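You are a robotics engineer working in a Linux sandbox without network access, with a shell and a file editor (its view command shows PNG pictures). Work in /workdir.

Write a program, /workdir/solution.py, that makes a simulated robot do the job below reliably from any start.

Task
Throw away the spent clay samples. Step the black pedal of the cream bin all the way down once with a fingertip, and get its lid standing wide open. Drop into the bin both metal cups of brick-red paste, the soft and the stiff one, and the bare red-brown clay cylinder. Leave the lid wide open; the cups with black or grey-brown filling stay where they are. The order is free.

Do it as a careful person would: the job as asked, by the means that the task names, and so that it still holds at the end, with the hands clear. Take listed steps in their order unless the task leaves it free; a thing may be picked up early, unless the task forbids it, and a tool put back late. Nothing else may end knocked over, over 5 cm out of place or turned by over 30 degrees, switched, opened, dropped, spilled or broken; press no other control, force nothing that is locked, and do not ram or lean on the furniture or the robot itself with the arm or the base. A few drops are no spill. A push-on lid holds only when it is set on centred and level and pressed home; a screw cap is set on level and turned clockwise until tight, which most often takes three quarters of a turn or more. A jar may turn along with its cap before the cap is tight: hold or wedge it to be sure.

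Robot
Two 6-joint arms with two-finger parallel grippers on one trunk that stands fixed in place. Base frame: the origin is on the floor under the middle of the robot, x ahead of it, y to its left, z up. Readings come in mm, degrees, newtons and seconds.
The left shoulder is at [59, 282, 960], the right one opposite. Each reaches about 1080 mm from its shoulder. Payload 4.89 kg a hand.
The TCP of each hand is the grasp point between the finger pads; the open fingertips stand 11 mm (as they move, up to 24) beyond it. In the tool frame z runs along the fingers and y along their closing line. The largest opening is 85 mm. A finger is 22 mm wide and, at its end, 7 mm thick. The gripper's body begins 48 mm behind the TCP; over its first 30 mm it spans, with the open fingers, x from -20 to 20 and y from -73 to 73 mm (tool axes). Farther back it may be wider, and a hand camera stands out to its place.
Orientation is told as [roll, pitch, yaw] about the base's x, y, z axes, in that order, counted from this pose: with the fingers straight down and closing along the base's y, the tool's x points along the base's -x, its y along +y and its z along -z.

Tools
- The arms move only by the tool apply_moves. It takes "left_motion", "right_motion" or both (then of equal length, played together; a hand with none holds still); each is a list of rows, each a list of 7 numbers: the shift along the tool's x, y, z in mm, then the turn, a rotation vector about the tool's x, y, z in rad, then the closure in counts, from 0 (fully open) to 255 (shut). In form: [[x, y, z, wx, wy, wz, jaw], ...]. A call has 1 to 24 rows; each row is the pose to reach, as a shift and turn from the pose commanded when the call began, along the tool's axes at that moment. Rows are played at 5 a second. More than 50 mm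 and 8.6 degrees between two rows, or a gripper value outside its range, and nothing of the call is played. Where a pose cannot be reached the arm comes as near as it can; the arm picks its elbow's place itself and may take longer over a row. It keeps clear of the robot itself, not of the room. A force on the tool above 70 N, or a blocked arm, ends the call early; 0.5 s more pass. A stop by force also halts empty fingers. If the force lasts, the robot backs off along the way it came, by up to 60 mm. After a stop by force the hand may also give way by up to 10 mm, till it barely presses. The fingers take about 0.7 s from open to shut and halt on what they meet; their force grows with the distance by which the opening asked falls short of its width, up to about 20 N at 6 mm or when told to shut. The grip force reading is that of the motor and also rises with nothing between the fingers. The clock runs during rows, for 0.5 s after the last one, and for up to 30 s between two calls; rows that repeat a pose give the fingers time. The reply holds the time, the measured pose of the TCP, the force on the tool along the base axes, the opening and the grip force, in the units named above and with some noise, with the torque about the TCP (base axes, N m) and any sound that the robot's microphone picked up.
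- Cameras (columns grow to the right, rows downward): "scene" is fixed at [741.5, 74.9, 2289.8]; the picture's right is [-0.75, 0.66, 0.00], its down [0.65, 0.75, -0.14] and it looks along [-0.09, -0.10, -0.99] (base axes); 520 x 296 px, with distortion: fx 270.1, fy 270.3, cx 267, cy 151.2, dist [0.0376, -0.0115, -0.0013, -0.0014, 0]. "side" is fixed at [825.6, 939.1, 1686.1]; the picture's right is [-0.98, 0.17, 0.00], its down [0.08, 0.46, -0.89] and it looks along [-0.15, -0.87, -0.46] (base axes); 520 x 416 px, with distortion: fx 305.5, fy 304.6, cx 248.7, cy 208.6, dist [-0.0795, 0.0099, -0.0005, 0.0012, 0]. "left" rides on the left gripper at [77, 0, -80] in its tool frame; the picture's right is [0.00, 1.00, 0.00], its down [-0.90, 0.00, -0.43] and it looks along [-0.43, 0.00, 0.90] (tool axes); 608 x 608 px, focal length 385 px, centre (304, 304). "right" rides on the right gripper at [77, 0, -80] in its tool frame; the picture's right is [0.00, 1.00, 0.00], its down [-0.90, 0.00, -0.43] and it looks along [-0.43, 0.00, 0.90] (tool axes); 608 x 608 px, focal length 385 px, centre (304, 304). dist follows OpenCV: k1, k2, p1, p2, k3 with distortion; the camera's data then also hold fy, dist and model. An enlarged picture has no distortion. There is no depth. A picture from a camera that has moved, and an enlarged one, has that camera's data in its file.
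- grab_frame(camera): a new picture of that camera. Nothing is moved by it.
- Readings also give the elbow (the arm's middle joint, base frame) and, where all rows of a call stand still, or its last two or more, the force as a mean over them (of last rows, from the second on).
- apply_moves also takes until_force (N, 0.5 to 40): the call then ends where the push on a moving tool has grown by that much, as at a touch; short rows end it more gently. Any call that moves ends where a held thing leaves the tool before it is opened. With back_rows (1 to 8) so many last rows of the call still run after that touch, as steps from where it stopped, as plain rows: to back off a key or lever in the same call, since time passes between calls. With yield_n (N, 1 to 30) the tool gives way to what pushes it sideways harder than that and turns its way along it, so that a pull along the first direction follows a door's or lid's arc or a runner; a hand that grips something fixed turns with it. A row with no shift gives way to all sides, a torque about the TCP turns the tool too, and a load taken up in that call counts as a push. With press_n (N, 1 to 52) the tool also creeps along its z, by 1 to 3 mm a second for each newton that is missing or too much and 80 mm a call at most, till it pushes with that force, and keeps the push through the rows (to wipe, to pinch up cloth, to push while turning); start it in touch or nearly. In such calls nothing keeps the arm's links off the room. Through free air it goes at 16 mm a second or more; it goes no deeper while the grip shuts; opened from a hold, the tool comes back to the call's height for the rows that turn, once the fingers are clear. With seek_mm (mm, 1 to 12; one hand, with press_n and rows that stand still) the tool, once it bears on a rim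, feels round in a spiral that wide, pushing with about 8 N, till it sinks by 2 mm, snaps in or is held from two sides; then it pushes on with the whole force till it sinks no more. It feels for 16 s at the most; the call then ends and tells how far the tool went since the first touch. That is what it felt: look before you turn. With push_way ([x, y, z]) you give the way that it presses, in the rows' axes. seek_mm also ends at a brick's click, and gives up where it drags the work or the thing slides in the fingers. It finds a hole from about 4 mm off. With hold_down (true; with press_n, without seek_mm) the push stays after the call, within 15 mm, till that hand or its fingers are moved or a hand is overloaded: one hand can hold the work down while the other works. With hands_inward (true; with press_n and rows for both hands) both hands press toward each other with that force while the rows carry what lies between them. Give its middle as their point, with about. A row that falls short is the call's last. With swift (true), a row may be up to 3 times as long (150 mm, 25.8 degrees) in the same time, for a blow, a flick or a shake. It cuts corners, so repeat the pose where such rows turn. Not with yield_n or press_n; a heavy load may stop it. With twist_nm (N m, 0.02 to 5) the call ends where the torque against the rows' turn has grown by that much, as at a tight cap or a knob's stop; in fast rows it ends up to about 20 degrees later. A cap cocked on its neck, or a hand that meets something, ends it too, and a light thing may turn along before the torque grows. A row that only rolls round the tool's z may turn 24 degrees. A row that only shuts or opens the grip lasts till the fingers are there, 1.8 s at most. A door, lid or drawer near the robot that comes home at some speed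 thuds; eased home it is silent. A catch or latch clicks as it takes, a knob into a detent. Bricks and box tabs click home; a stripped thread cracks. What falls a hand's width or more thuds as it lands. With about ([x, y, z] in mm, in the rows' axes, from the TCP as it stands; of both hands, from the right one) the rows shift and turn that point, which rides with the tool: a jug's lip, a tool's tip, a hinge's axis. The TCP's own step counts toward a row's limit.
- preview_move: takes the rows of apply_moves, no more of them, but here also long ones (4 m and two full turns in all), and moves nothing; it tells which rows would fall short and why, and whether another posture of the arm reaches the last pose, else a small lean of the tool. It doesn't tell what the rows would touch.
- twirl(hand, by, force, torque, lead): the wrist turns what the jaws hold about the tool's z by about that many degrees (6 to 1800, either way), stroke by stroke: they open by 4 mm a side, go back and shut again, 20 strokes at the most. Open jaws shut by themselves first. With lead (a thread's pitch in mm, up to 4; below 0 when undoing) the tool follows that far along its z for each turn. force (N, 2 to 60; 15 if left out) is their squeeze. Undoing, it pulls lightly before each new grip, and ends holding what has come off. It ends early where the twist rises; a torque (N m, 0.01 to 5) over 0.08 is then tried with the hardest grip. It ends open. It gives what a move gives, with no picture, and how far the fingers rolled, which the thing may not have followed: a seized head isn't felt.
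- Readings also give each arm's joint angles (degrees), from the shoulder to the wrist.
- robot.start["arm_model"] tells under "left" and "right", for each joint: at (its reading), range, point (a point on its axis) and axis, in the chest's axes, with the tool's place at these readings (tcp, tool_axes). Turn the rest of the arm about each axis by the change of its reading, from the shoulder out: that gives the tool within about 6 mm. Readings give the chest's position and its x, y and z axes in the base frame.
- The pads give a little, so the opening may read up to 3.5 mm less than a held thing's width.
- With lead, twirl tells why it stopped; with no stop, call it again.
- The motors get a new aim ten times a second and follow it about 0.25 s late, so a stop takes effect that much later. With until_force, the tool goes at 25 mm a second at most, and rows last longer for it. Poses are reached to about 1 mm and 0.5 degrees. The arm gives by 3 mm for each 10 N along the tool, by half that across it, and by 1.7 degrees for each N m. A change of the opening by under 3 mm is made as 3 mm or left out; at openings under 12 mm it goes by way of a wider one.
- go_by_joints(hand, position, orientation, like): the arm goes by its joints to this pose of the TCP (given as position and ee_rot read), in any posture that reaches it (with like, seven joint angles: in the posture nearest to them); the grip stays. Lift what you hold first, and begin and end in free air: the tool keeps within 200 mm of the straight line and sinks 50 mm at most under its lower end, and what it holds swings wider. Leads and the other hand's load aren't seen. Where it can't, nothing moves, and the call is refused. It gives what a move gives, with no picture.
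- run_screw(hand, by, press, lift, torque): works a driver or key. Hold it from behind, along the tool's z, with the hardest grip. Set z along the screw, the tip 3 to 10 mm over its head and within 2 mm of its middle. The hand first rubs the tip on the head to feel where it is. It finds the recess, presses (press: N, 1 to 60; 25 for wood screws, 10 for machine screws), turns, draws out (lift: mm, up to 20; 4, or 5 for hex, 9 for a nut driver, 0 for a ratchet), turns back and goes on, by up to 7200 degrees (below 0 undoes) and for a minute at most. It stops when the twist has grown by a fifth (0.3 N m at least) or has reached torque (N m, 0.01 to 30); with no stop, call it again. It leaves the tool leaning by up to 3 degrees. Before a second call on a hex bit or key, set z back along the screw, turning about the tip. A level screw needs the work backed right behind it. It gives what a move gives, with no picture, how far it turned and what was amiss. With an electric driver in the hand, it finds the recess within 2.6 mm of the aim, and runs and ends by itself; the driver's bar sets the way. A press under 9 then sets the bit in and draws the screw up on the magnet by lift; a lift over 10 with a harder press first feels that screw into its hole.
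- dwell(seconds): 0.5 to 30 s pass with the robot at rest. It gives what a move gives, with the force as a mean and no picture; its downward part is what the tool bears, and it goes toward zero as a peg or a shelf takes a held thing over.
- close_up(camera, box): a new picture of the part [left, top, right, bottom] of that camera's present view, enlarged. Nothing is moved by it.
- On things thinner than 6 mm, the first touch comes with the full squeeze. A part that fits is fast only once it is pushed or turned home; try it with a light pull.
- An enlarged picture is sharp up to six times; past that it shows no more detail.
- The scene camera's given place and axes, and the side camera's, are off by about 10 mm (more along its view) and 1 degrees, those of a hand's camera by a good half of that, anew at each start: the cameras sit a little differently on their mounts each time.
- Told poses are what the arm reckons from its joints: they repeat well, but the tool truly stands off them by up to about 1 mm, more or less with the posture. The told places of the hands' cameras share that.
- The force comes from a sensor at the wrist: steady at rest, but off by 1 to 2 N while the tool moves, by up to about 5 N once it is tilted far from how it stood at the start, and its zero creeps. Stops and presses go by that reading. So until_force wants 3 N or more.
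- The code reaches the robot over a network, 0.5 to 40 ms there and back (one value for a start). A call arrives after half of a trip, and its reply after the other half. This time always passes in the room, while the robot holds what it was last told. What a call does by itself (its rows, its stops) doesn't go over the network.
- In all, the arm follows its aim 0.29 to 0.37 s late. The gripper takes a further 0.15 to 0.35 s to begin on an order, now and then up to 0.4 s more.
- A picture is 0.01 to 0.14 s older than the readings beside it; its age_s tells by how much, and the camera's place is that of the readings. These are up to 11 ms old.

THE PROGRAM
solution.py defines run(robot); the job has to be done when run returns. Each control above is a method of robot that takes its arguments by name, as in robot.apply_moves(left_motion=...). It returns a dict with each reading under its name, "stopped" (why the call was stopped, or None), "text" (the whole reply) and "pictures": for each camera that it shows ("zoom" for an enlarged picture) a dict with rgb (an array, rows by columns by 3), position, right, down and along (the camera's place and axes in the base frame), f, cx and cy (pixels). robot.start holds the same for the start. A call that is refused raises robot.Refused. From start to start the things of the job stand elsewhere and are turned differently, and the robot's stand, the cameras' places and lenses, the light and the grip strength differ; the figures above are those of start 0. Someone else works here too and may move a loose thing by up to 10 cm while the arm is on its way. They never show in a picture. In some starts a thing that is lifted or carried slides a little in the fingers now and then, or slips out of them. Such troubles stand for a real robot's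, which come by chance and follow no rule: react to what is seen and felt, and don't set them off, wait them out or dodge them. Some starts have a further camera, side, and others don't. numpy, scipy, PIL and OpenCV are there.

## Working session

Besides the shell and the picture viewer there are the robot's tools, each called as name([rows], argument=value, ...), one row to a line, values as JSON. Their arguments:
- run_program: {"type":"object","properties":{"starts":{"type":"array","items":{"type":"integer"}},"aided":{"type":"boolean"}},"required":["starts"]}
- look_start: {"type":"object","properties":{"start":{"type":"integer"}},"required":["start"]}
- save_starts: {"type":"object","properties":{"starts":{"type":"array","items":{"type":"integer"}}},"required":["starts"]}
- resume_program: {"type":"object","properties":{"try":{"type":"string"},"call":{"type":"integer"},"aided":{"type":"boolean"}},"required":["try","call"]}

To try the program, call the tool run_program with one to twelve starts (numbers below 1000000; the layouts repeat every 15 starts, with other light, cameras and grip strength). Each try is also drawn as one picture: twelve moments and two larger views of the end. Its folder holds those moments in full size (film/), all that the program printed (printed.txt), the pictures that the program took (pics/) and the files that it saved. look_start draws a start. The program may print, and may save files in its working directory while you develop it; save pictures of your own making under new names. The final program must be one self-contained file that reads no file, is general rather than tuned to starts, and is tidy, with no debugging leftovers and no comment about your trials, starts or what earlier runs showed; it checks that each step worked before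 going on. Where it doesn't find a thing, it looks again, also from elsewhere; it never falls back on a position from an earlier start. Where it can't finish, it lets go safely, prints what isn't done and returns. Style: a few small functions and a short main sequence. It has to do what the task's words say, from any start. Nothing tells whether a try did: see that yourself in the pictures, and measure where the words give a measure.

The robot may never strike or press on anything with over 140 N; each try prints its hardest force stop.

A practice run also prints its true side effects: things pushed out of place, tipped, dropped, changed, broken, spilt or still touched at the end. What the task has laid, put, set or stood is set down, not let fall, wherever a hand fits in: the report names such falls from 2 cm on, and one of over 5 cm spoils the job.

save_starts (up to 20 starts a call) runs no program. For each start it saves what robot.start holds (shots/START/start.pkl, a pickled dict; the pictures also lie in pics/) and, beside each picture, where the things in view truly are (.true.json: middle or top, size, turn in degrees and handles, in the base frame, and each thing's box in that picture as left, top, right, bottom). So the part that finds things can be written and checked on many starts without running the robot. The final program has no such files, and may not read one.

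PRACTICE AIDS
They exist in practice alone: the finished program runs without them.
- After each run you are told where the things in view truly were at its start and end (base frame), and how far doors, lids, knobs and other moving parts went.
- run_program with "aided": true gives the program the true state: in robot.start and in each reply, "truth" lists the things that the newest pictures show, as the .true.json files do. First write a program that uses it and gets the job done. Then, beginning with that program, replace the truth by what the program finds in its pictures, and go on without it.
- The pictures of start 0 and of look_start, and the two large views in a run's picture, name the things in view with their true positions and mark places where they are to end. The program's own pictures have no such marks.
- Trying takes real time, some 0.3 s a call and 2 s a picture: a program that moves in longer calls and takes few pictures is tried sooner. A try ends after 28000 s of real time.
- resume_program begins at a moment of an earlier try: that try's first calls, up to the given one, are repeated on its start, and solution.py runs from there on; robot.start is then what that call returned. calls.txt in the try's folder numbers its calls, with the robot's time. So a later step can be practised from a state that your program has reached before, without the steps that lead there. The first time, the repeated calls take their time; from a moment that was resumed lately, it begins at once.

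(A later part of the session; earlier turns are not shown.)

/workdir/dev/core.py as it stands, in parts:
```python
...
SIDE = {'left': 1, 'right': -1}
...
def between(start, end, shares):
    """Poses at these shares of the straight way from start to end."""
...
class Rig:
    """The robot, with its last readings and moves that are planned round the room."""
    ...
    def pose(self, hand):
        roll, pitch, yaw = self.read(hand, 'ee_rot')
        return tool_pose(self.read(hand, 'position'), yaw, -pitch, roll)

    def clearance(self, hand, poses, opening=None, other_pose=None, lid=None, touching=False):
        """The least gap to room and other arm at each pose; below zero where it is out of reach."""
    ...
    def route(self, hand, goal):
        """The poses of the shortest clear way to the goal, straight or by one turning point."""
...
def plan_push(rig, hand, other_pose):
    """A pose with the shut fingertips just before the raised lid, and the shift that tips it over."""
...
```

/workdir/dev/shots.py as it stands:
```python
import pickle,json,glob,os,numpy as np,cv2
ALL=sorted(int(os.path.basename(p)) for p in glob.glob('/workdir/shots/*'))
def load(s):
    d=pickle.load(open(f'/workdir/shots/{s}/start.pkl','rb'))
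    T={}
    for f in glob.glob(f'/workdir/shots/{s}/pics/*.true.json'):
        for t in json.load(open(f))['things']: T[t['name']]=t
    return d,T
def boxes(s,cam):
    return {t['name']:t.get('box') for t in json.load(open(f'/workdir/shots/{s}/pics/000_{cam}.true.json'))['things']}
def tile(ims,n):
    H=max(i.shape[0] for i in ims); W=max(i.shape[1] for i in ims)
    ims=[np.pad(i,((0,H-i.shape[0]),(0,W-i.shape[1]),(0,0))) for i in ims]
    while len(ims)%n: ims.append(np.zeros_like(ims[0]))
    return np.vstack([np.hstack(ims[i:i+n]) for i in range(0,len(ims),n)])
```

View /workdir/runs/010_start17/film.png

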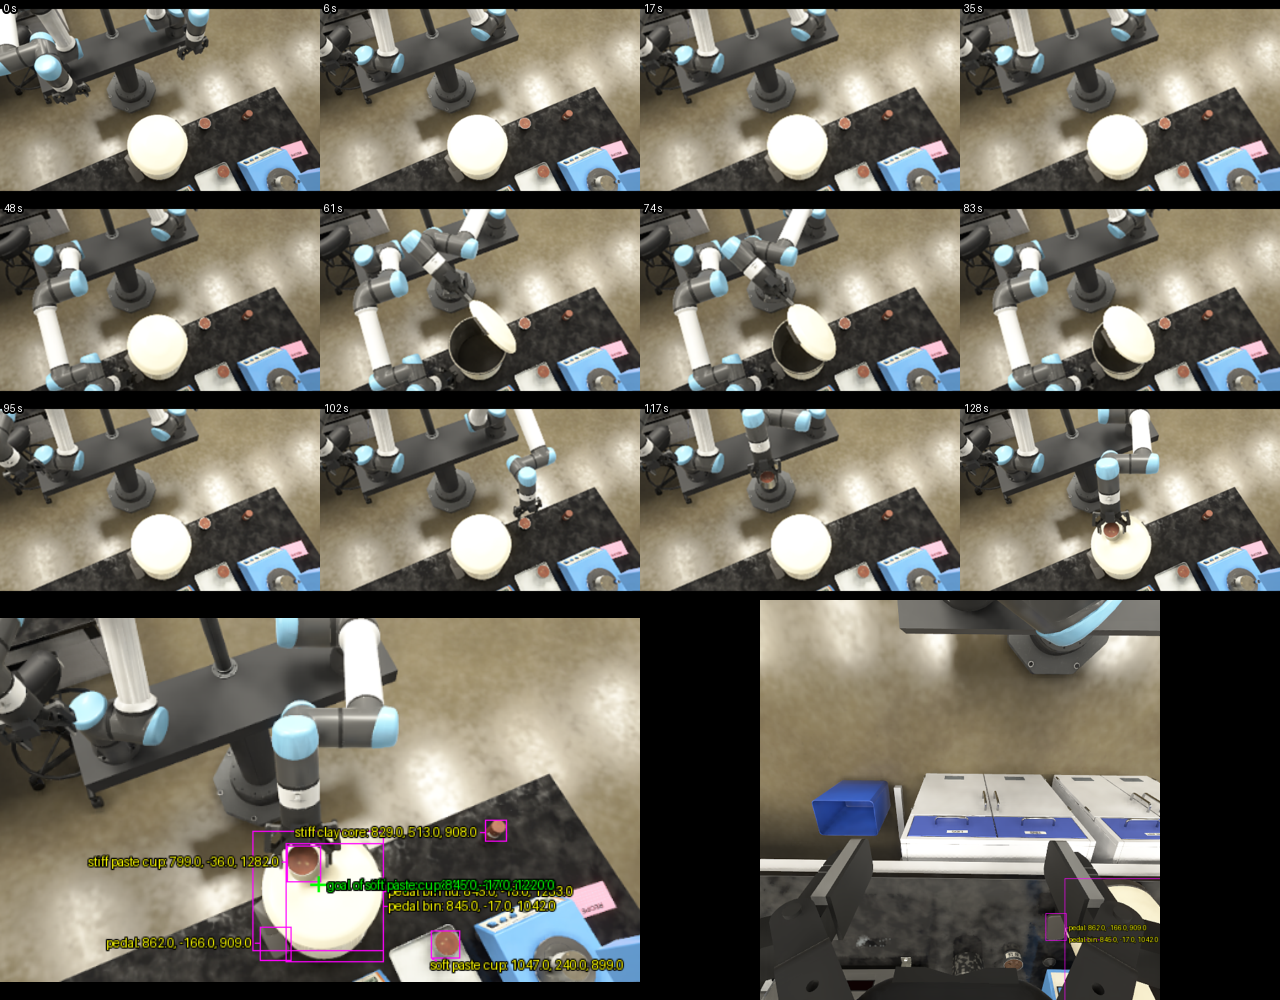

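```bash
cd /workdir && grep -n "" runs/010_start17/calls.txt | sed -n 15,32p | cut -c1-220; python3 -c "
import sys; sys.path.insert(0,'dev')
from shots import *
L=pickle.load(open('runs/010_start17/log.pkl','rb'))
ims=[]
for tag,p,T,r in L:
    if tag in ('pedal','ajar','wide','ajar_scene'):
        im=p['rgb'][:,:,::-1].copy(); cv2.putText(im,tag,(3,16),0,.55,(0,255,255),2); ims.append(im)
        print(tag,{k:(v['centre'],v.get('yaw'),v.get('tilt'),v.get('now')) for k,v in T.items() if 'pedal' in k})
cv2.imwrite('dev/t.png',tile(ims,2))
"
```

```text
15:15 42.7 s apply_moves
16:16 42.7 s grab_frame
17:17 45.1 s apply_moves
18:18 47.7 s apply_moves
19:19 50.4 s apply_moves
20:20 51.8 s apply_moves
21:21 53.1 s apply_moves
22:22 54.4 s apply_moves
23:23 55.7 s apply_moves
24:24 61.4 s apply_moves
25:25 63.1 s apply_moves
26:26 63.1 s grab_frame
27:27 63.2 s grab_frame
28:28 64.5 s apply_moves
29:29 65.8 s apply_moves
30:30 67.0 s apply_moves
31:31 68.6 s apply_moves
32:32 69.7 s apply_moves
pedal {'pedal': ([875.0, -177.0, 909.0], None, None, -0.0), 'pedal bin lid': ([840.0, -32.0, 1233.0], None, None, -0.0), 'pedal bin': ([840.0, -31.0, 1042.0], 13.0, 0, None)}
ajar {'pedal': ([874.0, -175.0, 886.0], None, None, 5.5), 'pedal bin lid': ([849.0, 25.0, 1342.0], None, None, 58.0), 'pedal bin': ([850.0, -34.0, 1049.0], 12.0, 3, None)}
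ajar_scene {'pedal': ([874.0, -175.0, 886.0], None, None, 5.5), 'pedal bin lid': ([848.0, 25.0, 1342.0], None, None, 57.9), 'pedal bin': ([850.0, -34.0, 1049.0], 12.0, 3, None)}
wide {'pedal': ([861.0, -165.0, 890.0], None, None, 4.5), 'pedal bin lid': ([839.0, 33.0, 1321.0], None, None, 47.4), 'pedal bin': ([844.0, -17.0, 1042.0], 7.0, 0, None)}
```

View /workdir/dev/t.png

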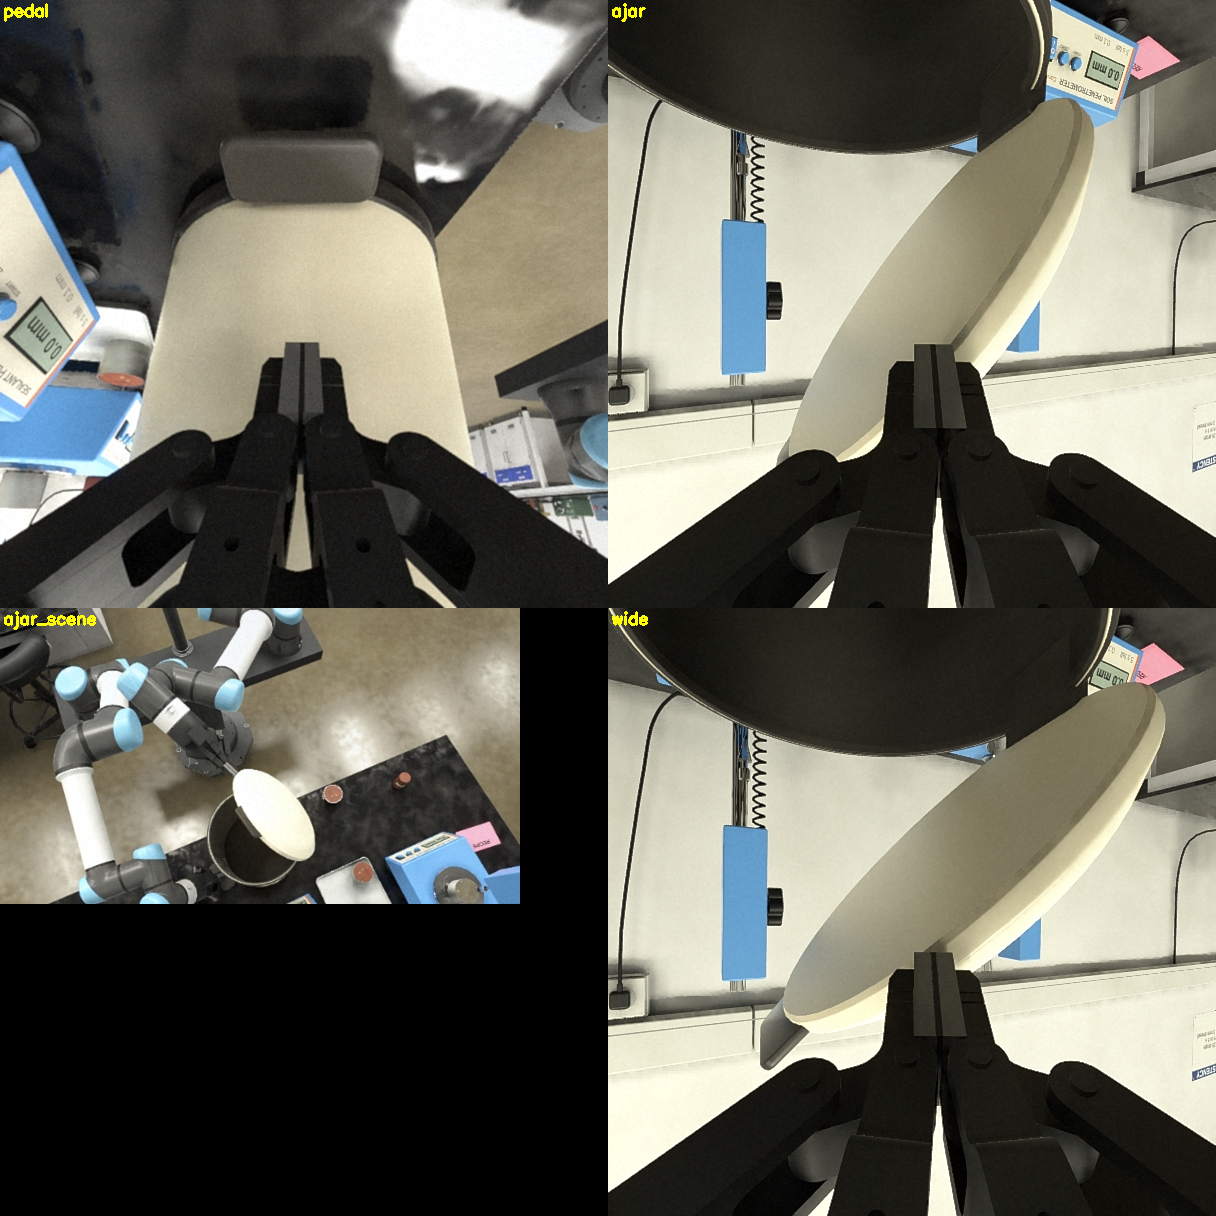

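```bash
cd /workdir && cat > dev/dbg.py <<'E'
import sys,time; sys.path.insert(0,'dev')
from shots import *
from core import *
np.set_printoptions(precision=1,suppress=True,linewidth=200)
def ee(p): return np.round(p[:3,3]),np.round(Rotation.from_matrix(p[:3,:3]*[-1,1,-1]).as_euler('xyz',degrees=True))
class R: pass
d,T=load(17); r=R(); r.start=d; rig=Rig(r); room=rig.room
room.bin=np.array(T['pedal bin']['centre'][:2]); room.facing=T['pedal bin']['yaw']-90; room.lid=68
rig.reply=dict(d); rig.reply.update(left_position=[330,430,1300],left_ee_rot=[0,0,0],right_position=[877.7, -189.7, 911.0],right_ee_rot=[0.0, -34.9, 103.3])
s,a,b=plan_push(rig,'left',rig.pose('right')); print(s,ee(a),ee(b))
rt=rig.route('left',a); print([ee(p) for p in rt])
P=rig.pose('left')
for q in rt:
    W=between(P,q,np.linspace(0,1,33)); print(rig.clearance('left',W)); print(rig.clearance('left',W,0)); P=q
E
python3 dev/dbg.py; ls runs/010_start17 runs/010_start17/film
```

```text
0.3697995768749829 (array([ 724.,  -44., 1379.]), array([ -0., -65.,  28.])) (array([ 698.,   69., 1379.]), array([ -0., -65.,  28.]))
[(array([ 724.,  -44., 1379.]), array([ -0., -65.,  28.]))]
[20.  20.  20.  20.  20.  20.  20.  20.  20.  20.  20.  20.  20.  20.  20.  20.  20.  20.  20.  20.  20.  20.  20.  20.  20.  20.  20.  14.9 17.1 16.3  6.6  0.9 -4.1]
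[20.  20.  20.  20.  20.  20.  20.  20.  20.  20.  20.  20.  20.  20.  20.  20.  20.  20.  20.  20.  20.  20.  20.  20.  20.  20.  19.5  8.4  0.6 -6.3 -3.8 10.9 20. ]
runs/010_start17:
calls.txt
film
film.png
log.pkl
pics
printed.txt
solution.py

runs/010_start17/film:
00_0s.png
01_6s.png
02_17s.png
03_35s.png
04_48s.png
05_61s.png
06_74s.png
07_83s.png
08_95s.png
09_102s.png
10_117s.png
11_128s.png
```

```bash
cd /workdir && cat > dev/logs.py <<'E'
import sys; sys.path.insert(0,'/workdir/dev')
from shots import *
def logs(pat='runs/*'):
    for d in sorted(glob.glob('/workdir/'+pat)):
        if os.path.exists(d+'/log.pkl'):
            yield os.path.basename(d),pickle.load(open(d+'/log.pkl','rb'))
def show(items,n=6,size=304,out='dev/t.png'):
    ims=[]
    for tag,im in items:
        if im.ndim==2: im=np.repeat(im[...,None],3,2)
        if im.dtype!=np.uint8: im=np.clip(im*255,0,255).astype(np.uint8)
        im=im[:,:,::-1]; k=min(size/im.shape[1],size/im.shape[0]); im=cv2.resize(im,None,fx=k,fy=k,interpolation=cv2.INTER_AREA)
        cv2.putText(im,tag,(3,14),0,.45,(0,255,255),1); ims.append(im)
    cv2.imwrite('/workdir/'+out,tile(ims,n))
E
python3 -c "
import sys; sys.path.insert(0,'dev')
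from logs import *
it=[]
for d,L in logs('runs/010*'):
    for tag,p,T,r in L:
        if tag.startswith('hover'): it.append((d[4:]+tag[5:],p['rgb']))
show(it,5,380)
"
```

```text
(no output)
```

View /workdir/dev/t.png

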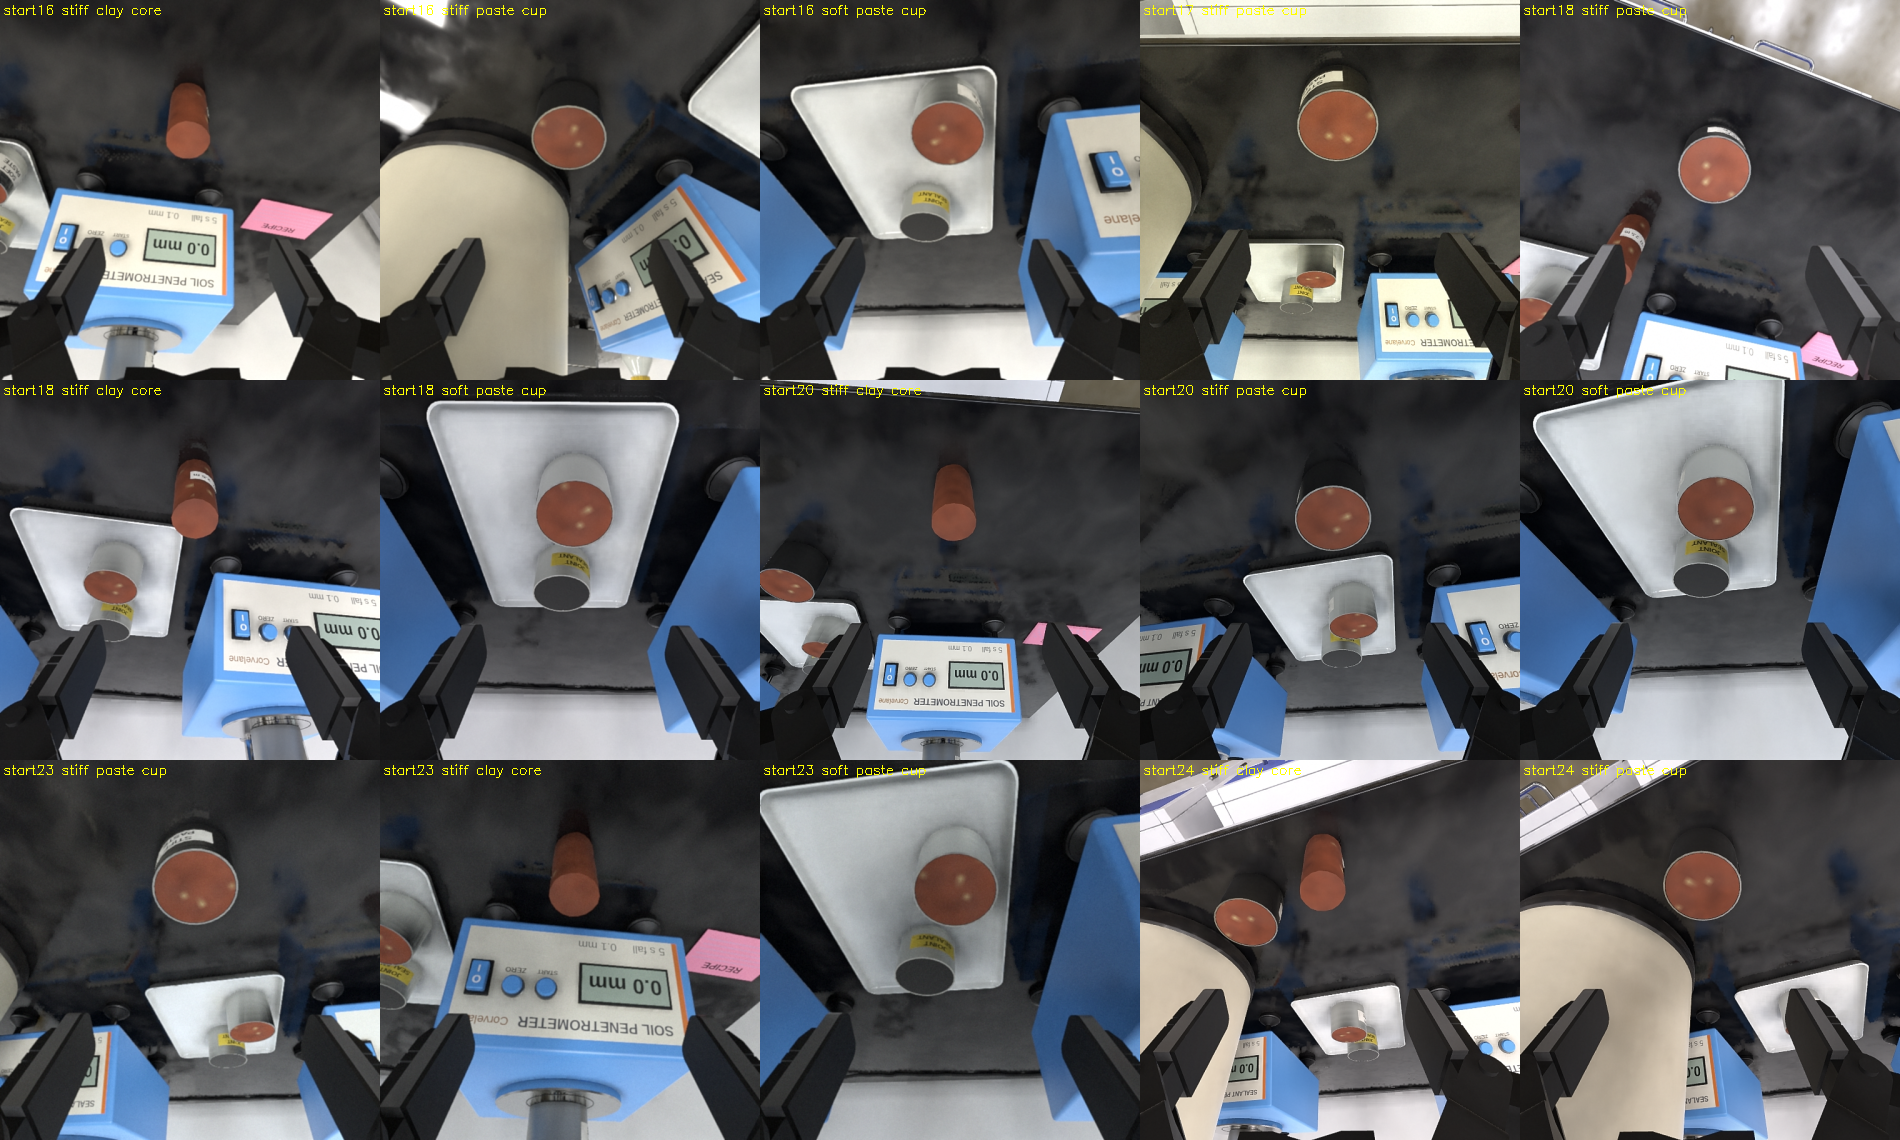

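```bash
cd /workdir && cat > dev/dbg.py <<'E'
import sys,time; sys.path.insert(0,'dev')
from shots import *
from core import *
np.set_printoptions(precision=2,suppress=True,linewidth=200)
class R: pass
rows=[]
for s in ALL:
    d,T=load(s); r=R(); r.start=d; rig=Rig(r)
    for h in SIDE:
        p=d['pictures'][h]; P=rig.pose(h)
        rows.append([s,*((np.array(p['position'])-P[:3,3])@P[:3,:3]),*(np.array(p['along'])@P[:3,:3]),p['f'],p['cx'],p['cy'],*p['rgb'].shape[:2], 'dist' in p])
rows=np.array(rows,float); print(rows[:12]); print(rows.min(0),rows.max(0))
print({k:(v if k!='rgb' else v.shape) for k,v in d['pictures']['left'].items()})
print({k:(v if k!='rgb' else v.shape) for k,v in d['pictures']['scene'].items()})
print(set(load(s)[0]['pictures']['scene']['rgb'].shape for s in ALL), set(load(s)[0]['pictures']['scene'].get('model') for s in ALL))
print(set((load(s)[0]['pictures'].get('side') or {}).get('model') for s in ALL))
E
python3 dev/dbg.py
```

```text
[[  0.    77.64  -0.2  -81.06  -0.43  -0.     0.9  384.6  304.   304.   608.   608.     0.  ]
 [  0.    77.6    0.5  -80.5   -0.43   0.     0.9  384.6  304.   304.   608.   608.     0.  ]
 [  1.    77.    -0.74 -81.2   -0.43   0.     0.9  384.6  304.   304.   608.   608.     0.  ]
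 [  1.    77.5   -0.4  -80.    -0.43   0.     0.9  384.6  304.   304.   608.   608.     0.  ]
 [  2.    77.     0.37 -81.    -0.43   0.     0.9  384.6  304.   304.   608.   608.     0.  ]
 [  2.    76.86   0.6  -79.83  -0.43   0.     0.9  384.6  304.   304.   608.   608.     0.  ]
 [  3.    77.64   0.36 -81.56  -0.43   0.     0.9  384.6  304.   304.   608.   608.     0.  ]
 [  3.    76.56   0.8  -79.93  -0.43   0.     0.9  384.6  304.   304.   608.   608.     0.  ]
 [  4.    77.46  -0.5  -81.34  -0.43  -0.     0.9  384.6  304.   304.   608.   608.     0.  ]
 [  4.    77.14   0.3  -79.87  -0.43   0.     0.9  384.6  304.   304.   608.   608.     0.  ]
 [  5.    76.5   -0.2  -80.8   -0.43   0.     0.9  384.6  304.   304.   608.   608.     0.  ]
 [  5.    76.6   -0.2  -79.9   -0.43   0.     0.9  384.6  304.   304.   608.   608.     0.  ]]
[  0.    75.76  -1.02 -81.7   -0.43  -0.     0.9  384.6  304.   304.   608.   608.     0.  ] [168.    79.44   0.93 -76.9   -0.43   0.     0.9  384.6  304.   304.   608.   608.     0.  ]
{'position': array([ 306.5,  283. , 1310.6]), 'right': array([-0.,  1.,  0.]), 'down': array([0.9 , 0.  , 0.43]), 'along': array([ 0.43,  0.  , -0.9 ]), 'f': 384.6, 'cx': 304.0, 'cy': 304.0, 'age_s': 0.056, 'rgb': (608, 608, 3)}
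{'position': array([ 333.7,  590.8, 2327.5]), 'right': array([-0.87, -0.49,  0.  ]), 'down': array([-0.48,  0.85, -0.23]), 'along': array([ 0.11, -0.2 , -0.97]), 'f': 316.5, 'cx': 267.0, 'cy': 151.2, 'fy': 316.7, 'dist': array([ 0.04, -0.01, -0.  , -0.  ,  0.  ]), 'model': 'radial', 'age_s': 0.044, 'rgb': (296, 520, 3)}
{(296, 520, 3)} {'radial'}
{'radial'}
```

```bash
cd /workdir && python3 -c "
import sys; sys.path.insert(0,'dev')
from logs import *
it=[]
for d,L in logs('runs/010*'):
    for tag,p,T,r in L:
        if tag.startswith('hover stiff paste') or tag=='start_left': print(d,tag,{k:v for k,v in p.items() if k in('f','cx','cy','fy','dist')},p['rgb'].shape); it.append((d[4:]+tag[5:],p['rgb']))
show(it,6,304)
"
```

```text
010_start16 start_left {'f': 384.6, 'cx': 304.0, 'cy': 304.0} (608, 608, 3)
010_start16 hover stiff paste cup {'f': 384.6, 'cx': 304.0, 'cy': 304.0} (608, 608, 3)
010_start17 start_left {'f': 384.6, 'cx': 304.0, 'cy': 304.0} (608, 608, 3)
010_start17 hover stiff paste cup {'f': 384.6, 'cx': 304.0, 'cy': 304.0} (608, 608, 3)
010_start18 start_left {'f': 384.6, 'cx': 304.0, 'cy': 304.0} (608, 608, 3)
010_start18 hover stiff paste cup {'f': 384.6, 'cx': 304.0, 'cy': 304.0} (608, 608, 3)
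010_start20 start_left {'f': 384.6, 'cx': 304.0, 'cy': 304.0} (608, 608, 3)
010_start20 hover stiff paste cup {'f': 384.6, 'cx': 304.0, 'cy': 304.0} (608, 608, 3)
010_start23 start_left {'f': 384.6, 'cx': 304.0, 'cy': 304.0} (608, 608, 3)
010_start23 hover stiff paste cup {'f': 384.6, 'cx': 304.0, 'cy': 304.0} (608, 608, 3)
010_start24 start_left {'f': 384.6, 'cx': 304.0, 'cy': 304.0} (608, 608, 3)
010_start24 hover stiff paste cup {'f': 384.6, 'cx': 304.0, 'cy': 304.0} (608, 608, 3)
```

View /workdir/dev/t.png

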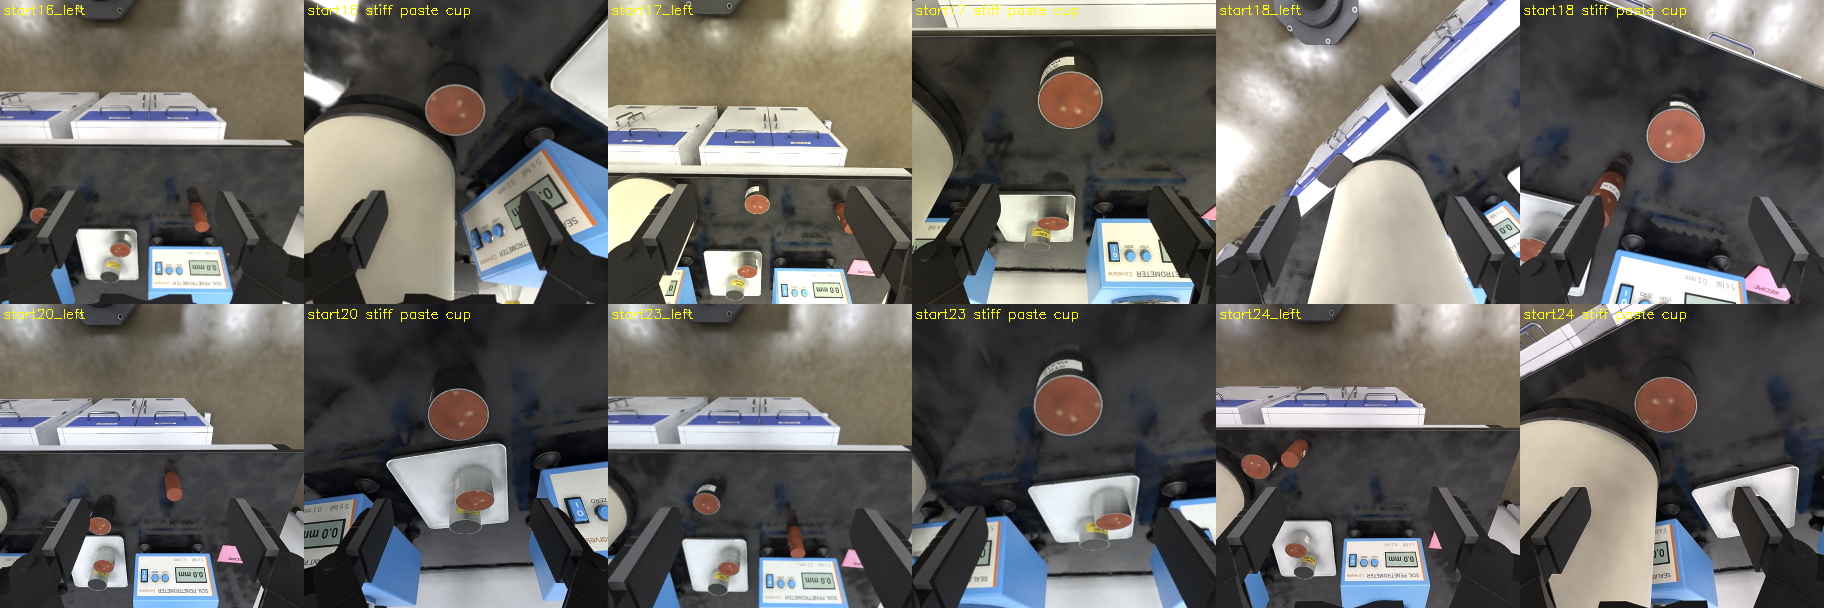

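```bash
cd /workdir && python3 -c "
import sys; sys.path.insert(0,'dev')
from logs import *
it=[]
for d,L in logs('runs/010_start23'):
    for tag,p,T,r in L:
        if p['rgb'].shape[0]==608: it.append((tag,p['rgb'])); print(tag,p['position'],p['f'],p.get('age_s'))
show(it,6,304)
"; cat runs/010_start23/pics/*left*.json | head -c 1500; ls runs/010_start23/pics | head -50
```

```text
start_right [ 435.3 -282.5 1309.6] 384.6 0.025
start_left [ 436.1  281.3 1310.1] 384.6 0.036
bin0 [ 419.8 -108.2 1396.4] 384.6 0.053
bin65 [ 543.2 -488.4 1394.6] 384.6 0.024
bin-65 [ 705.1  204.7 1349.1] 384.6 0.026
pedal [ 468.3 -200.3 1091.9] 384.6 0.036
ajar [ 671.  -200.1 1340.8] 384.6 0.043
wide [ 671.7 -200.2 1341.3] 384.6 0.039
hover stiff paste cup [ 637.7  167.2 1093.2] 384.6 0.027
around stiff paste cup [648.1 166.2 954.6] 384.6 0.052
held stiff paste cup [ 637.1  168.6 1091.3] 384.6 0.043
over stiff paste cup [ 689.4 -140.3 1267.1] 384.6 0.053
hover stiff clay core [ 772.7  361.8 1114. ] 384.6 0.037
around stiff clay core [783.1 363.1 975.5] 384.6 0.051
held stiff clay core [ 772.9  362.5 1114.2] 384.6 0.032
over stiff clay core [ 689.6 -140.  1266.8] 384.6 0.056
hover soft paste cup [ 867.2  196.7 1095.9] 384.6 0.032
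around soft paste cup [877.9 195.9 957.9] 384.6 0.035
held soft paste cup [ 868.1  196.6 1095.5] 384.6 0.05
over soft paste cup [ 689.9 -139.9 1266.8] 384.6 0.032
{"position": [436.1, 281.3, 1310.1], "right": [0.0021, 1.0, -0.0009], "down": [0.9033, -0.0015, 0.4288], "along": [0.4288, -0.0016, -0.9033], "f": 384.6, "cx": 304.0, "cy": 304.0, "age_s": 0.036}{"position": [419.8, -108.2, 1396.4], "right": [0.2501, 0.9682, -0.0007], "down": [0.6844, -0.1762, 0.7075], "along": [0.6849, -0.1774, -0.7067], "f": 384.6, "cx": 304.0, "cy": 304.0, "age_s": 0.053}{"position": [705.1, 204.7, 1349.1], "right": [0.9831, 0.1831, -0.002], "down": [0.1069, -0.5648, 0.8183], "along": [0.1486, -0.8047, -0.5747], "f": 384.6, "cx": 304.0, "cy": 304.0, "age_s": 0.026}{"position": [468.3, -200.3, 1091.9], "right": [-0.0005, 1.0, -0.002], "down": [0.4903, 0.0021, 0.8715], "along": [0.8715, -0.0005, -0.4903], "f": 384.6, "cx": 304.0, "cy": 304.0, "age_s": 0.036}{"position": [637.7, 167.2, 1093.2], "right": [0.1907, 0.9816, 0.0003], "down": [0.6875, -0.1337, 0.7138], "along": [0.7008, -0.136, -0.7004], "f": 384.6, "cx": 304.0, "cy": 304.0, "age_s": 0.027}{"position": [648.1, 166.2, 954.6], "right": [0.1988, 0.9801, 0.0004], "down": [0.6872, -0.1397, 0.7129], "along": [0.6987, -0.1415, -0.7013], "f": 384.6, "cx": 304.0, "cy": 304.0, "age_s": 0.052}{"position": [637.1, 168.6, 1091.3], "right": [0.1926, 0.9812, -0.0062], "down": [0.687, -0.1304, 0.7148], "along": [0.7007, -0.142, -0.6993], "f": 384.6, "cx": 304.0, "cy": 304.0, "age_s": 0.043}{"position": [689.4, -140.3, 1267.1], "right": [0.5556, 0.8315, -0.0056], "down": [0.1369, -0.0848, 0.987], "along": [0.8201, 000_left.json
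000_left.png
000_right.json
000_right.png
000_scene.json
000_scene.png
000_side.json
000_side.png
004_scene.json
004_scene.png
005_zoom.json
005_zoom.png
009_left.json
009_left.png
015_right.json
015_right.png
019_left.json
019_left.png
025_left.json
025_left.png
038_right.json
038_right.png
039_scene.json
039_scene.png
054_right.json
054_right.png
055_scene.json
055_scene.png
063_scene.json
063_scene.png
066_left.json
066_left.png
069_left.json
069_left.png
073_left.json
073_left.png
077_left.json
077_left.png
082_left.json
082_left.png
086_left.json
086_left.png
089_left.json
089_left.png
093_left.json
093_left.png
098_left.json
098_left.png
101_left.json
101_left.png
```

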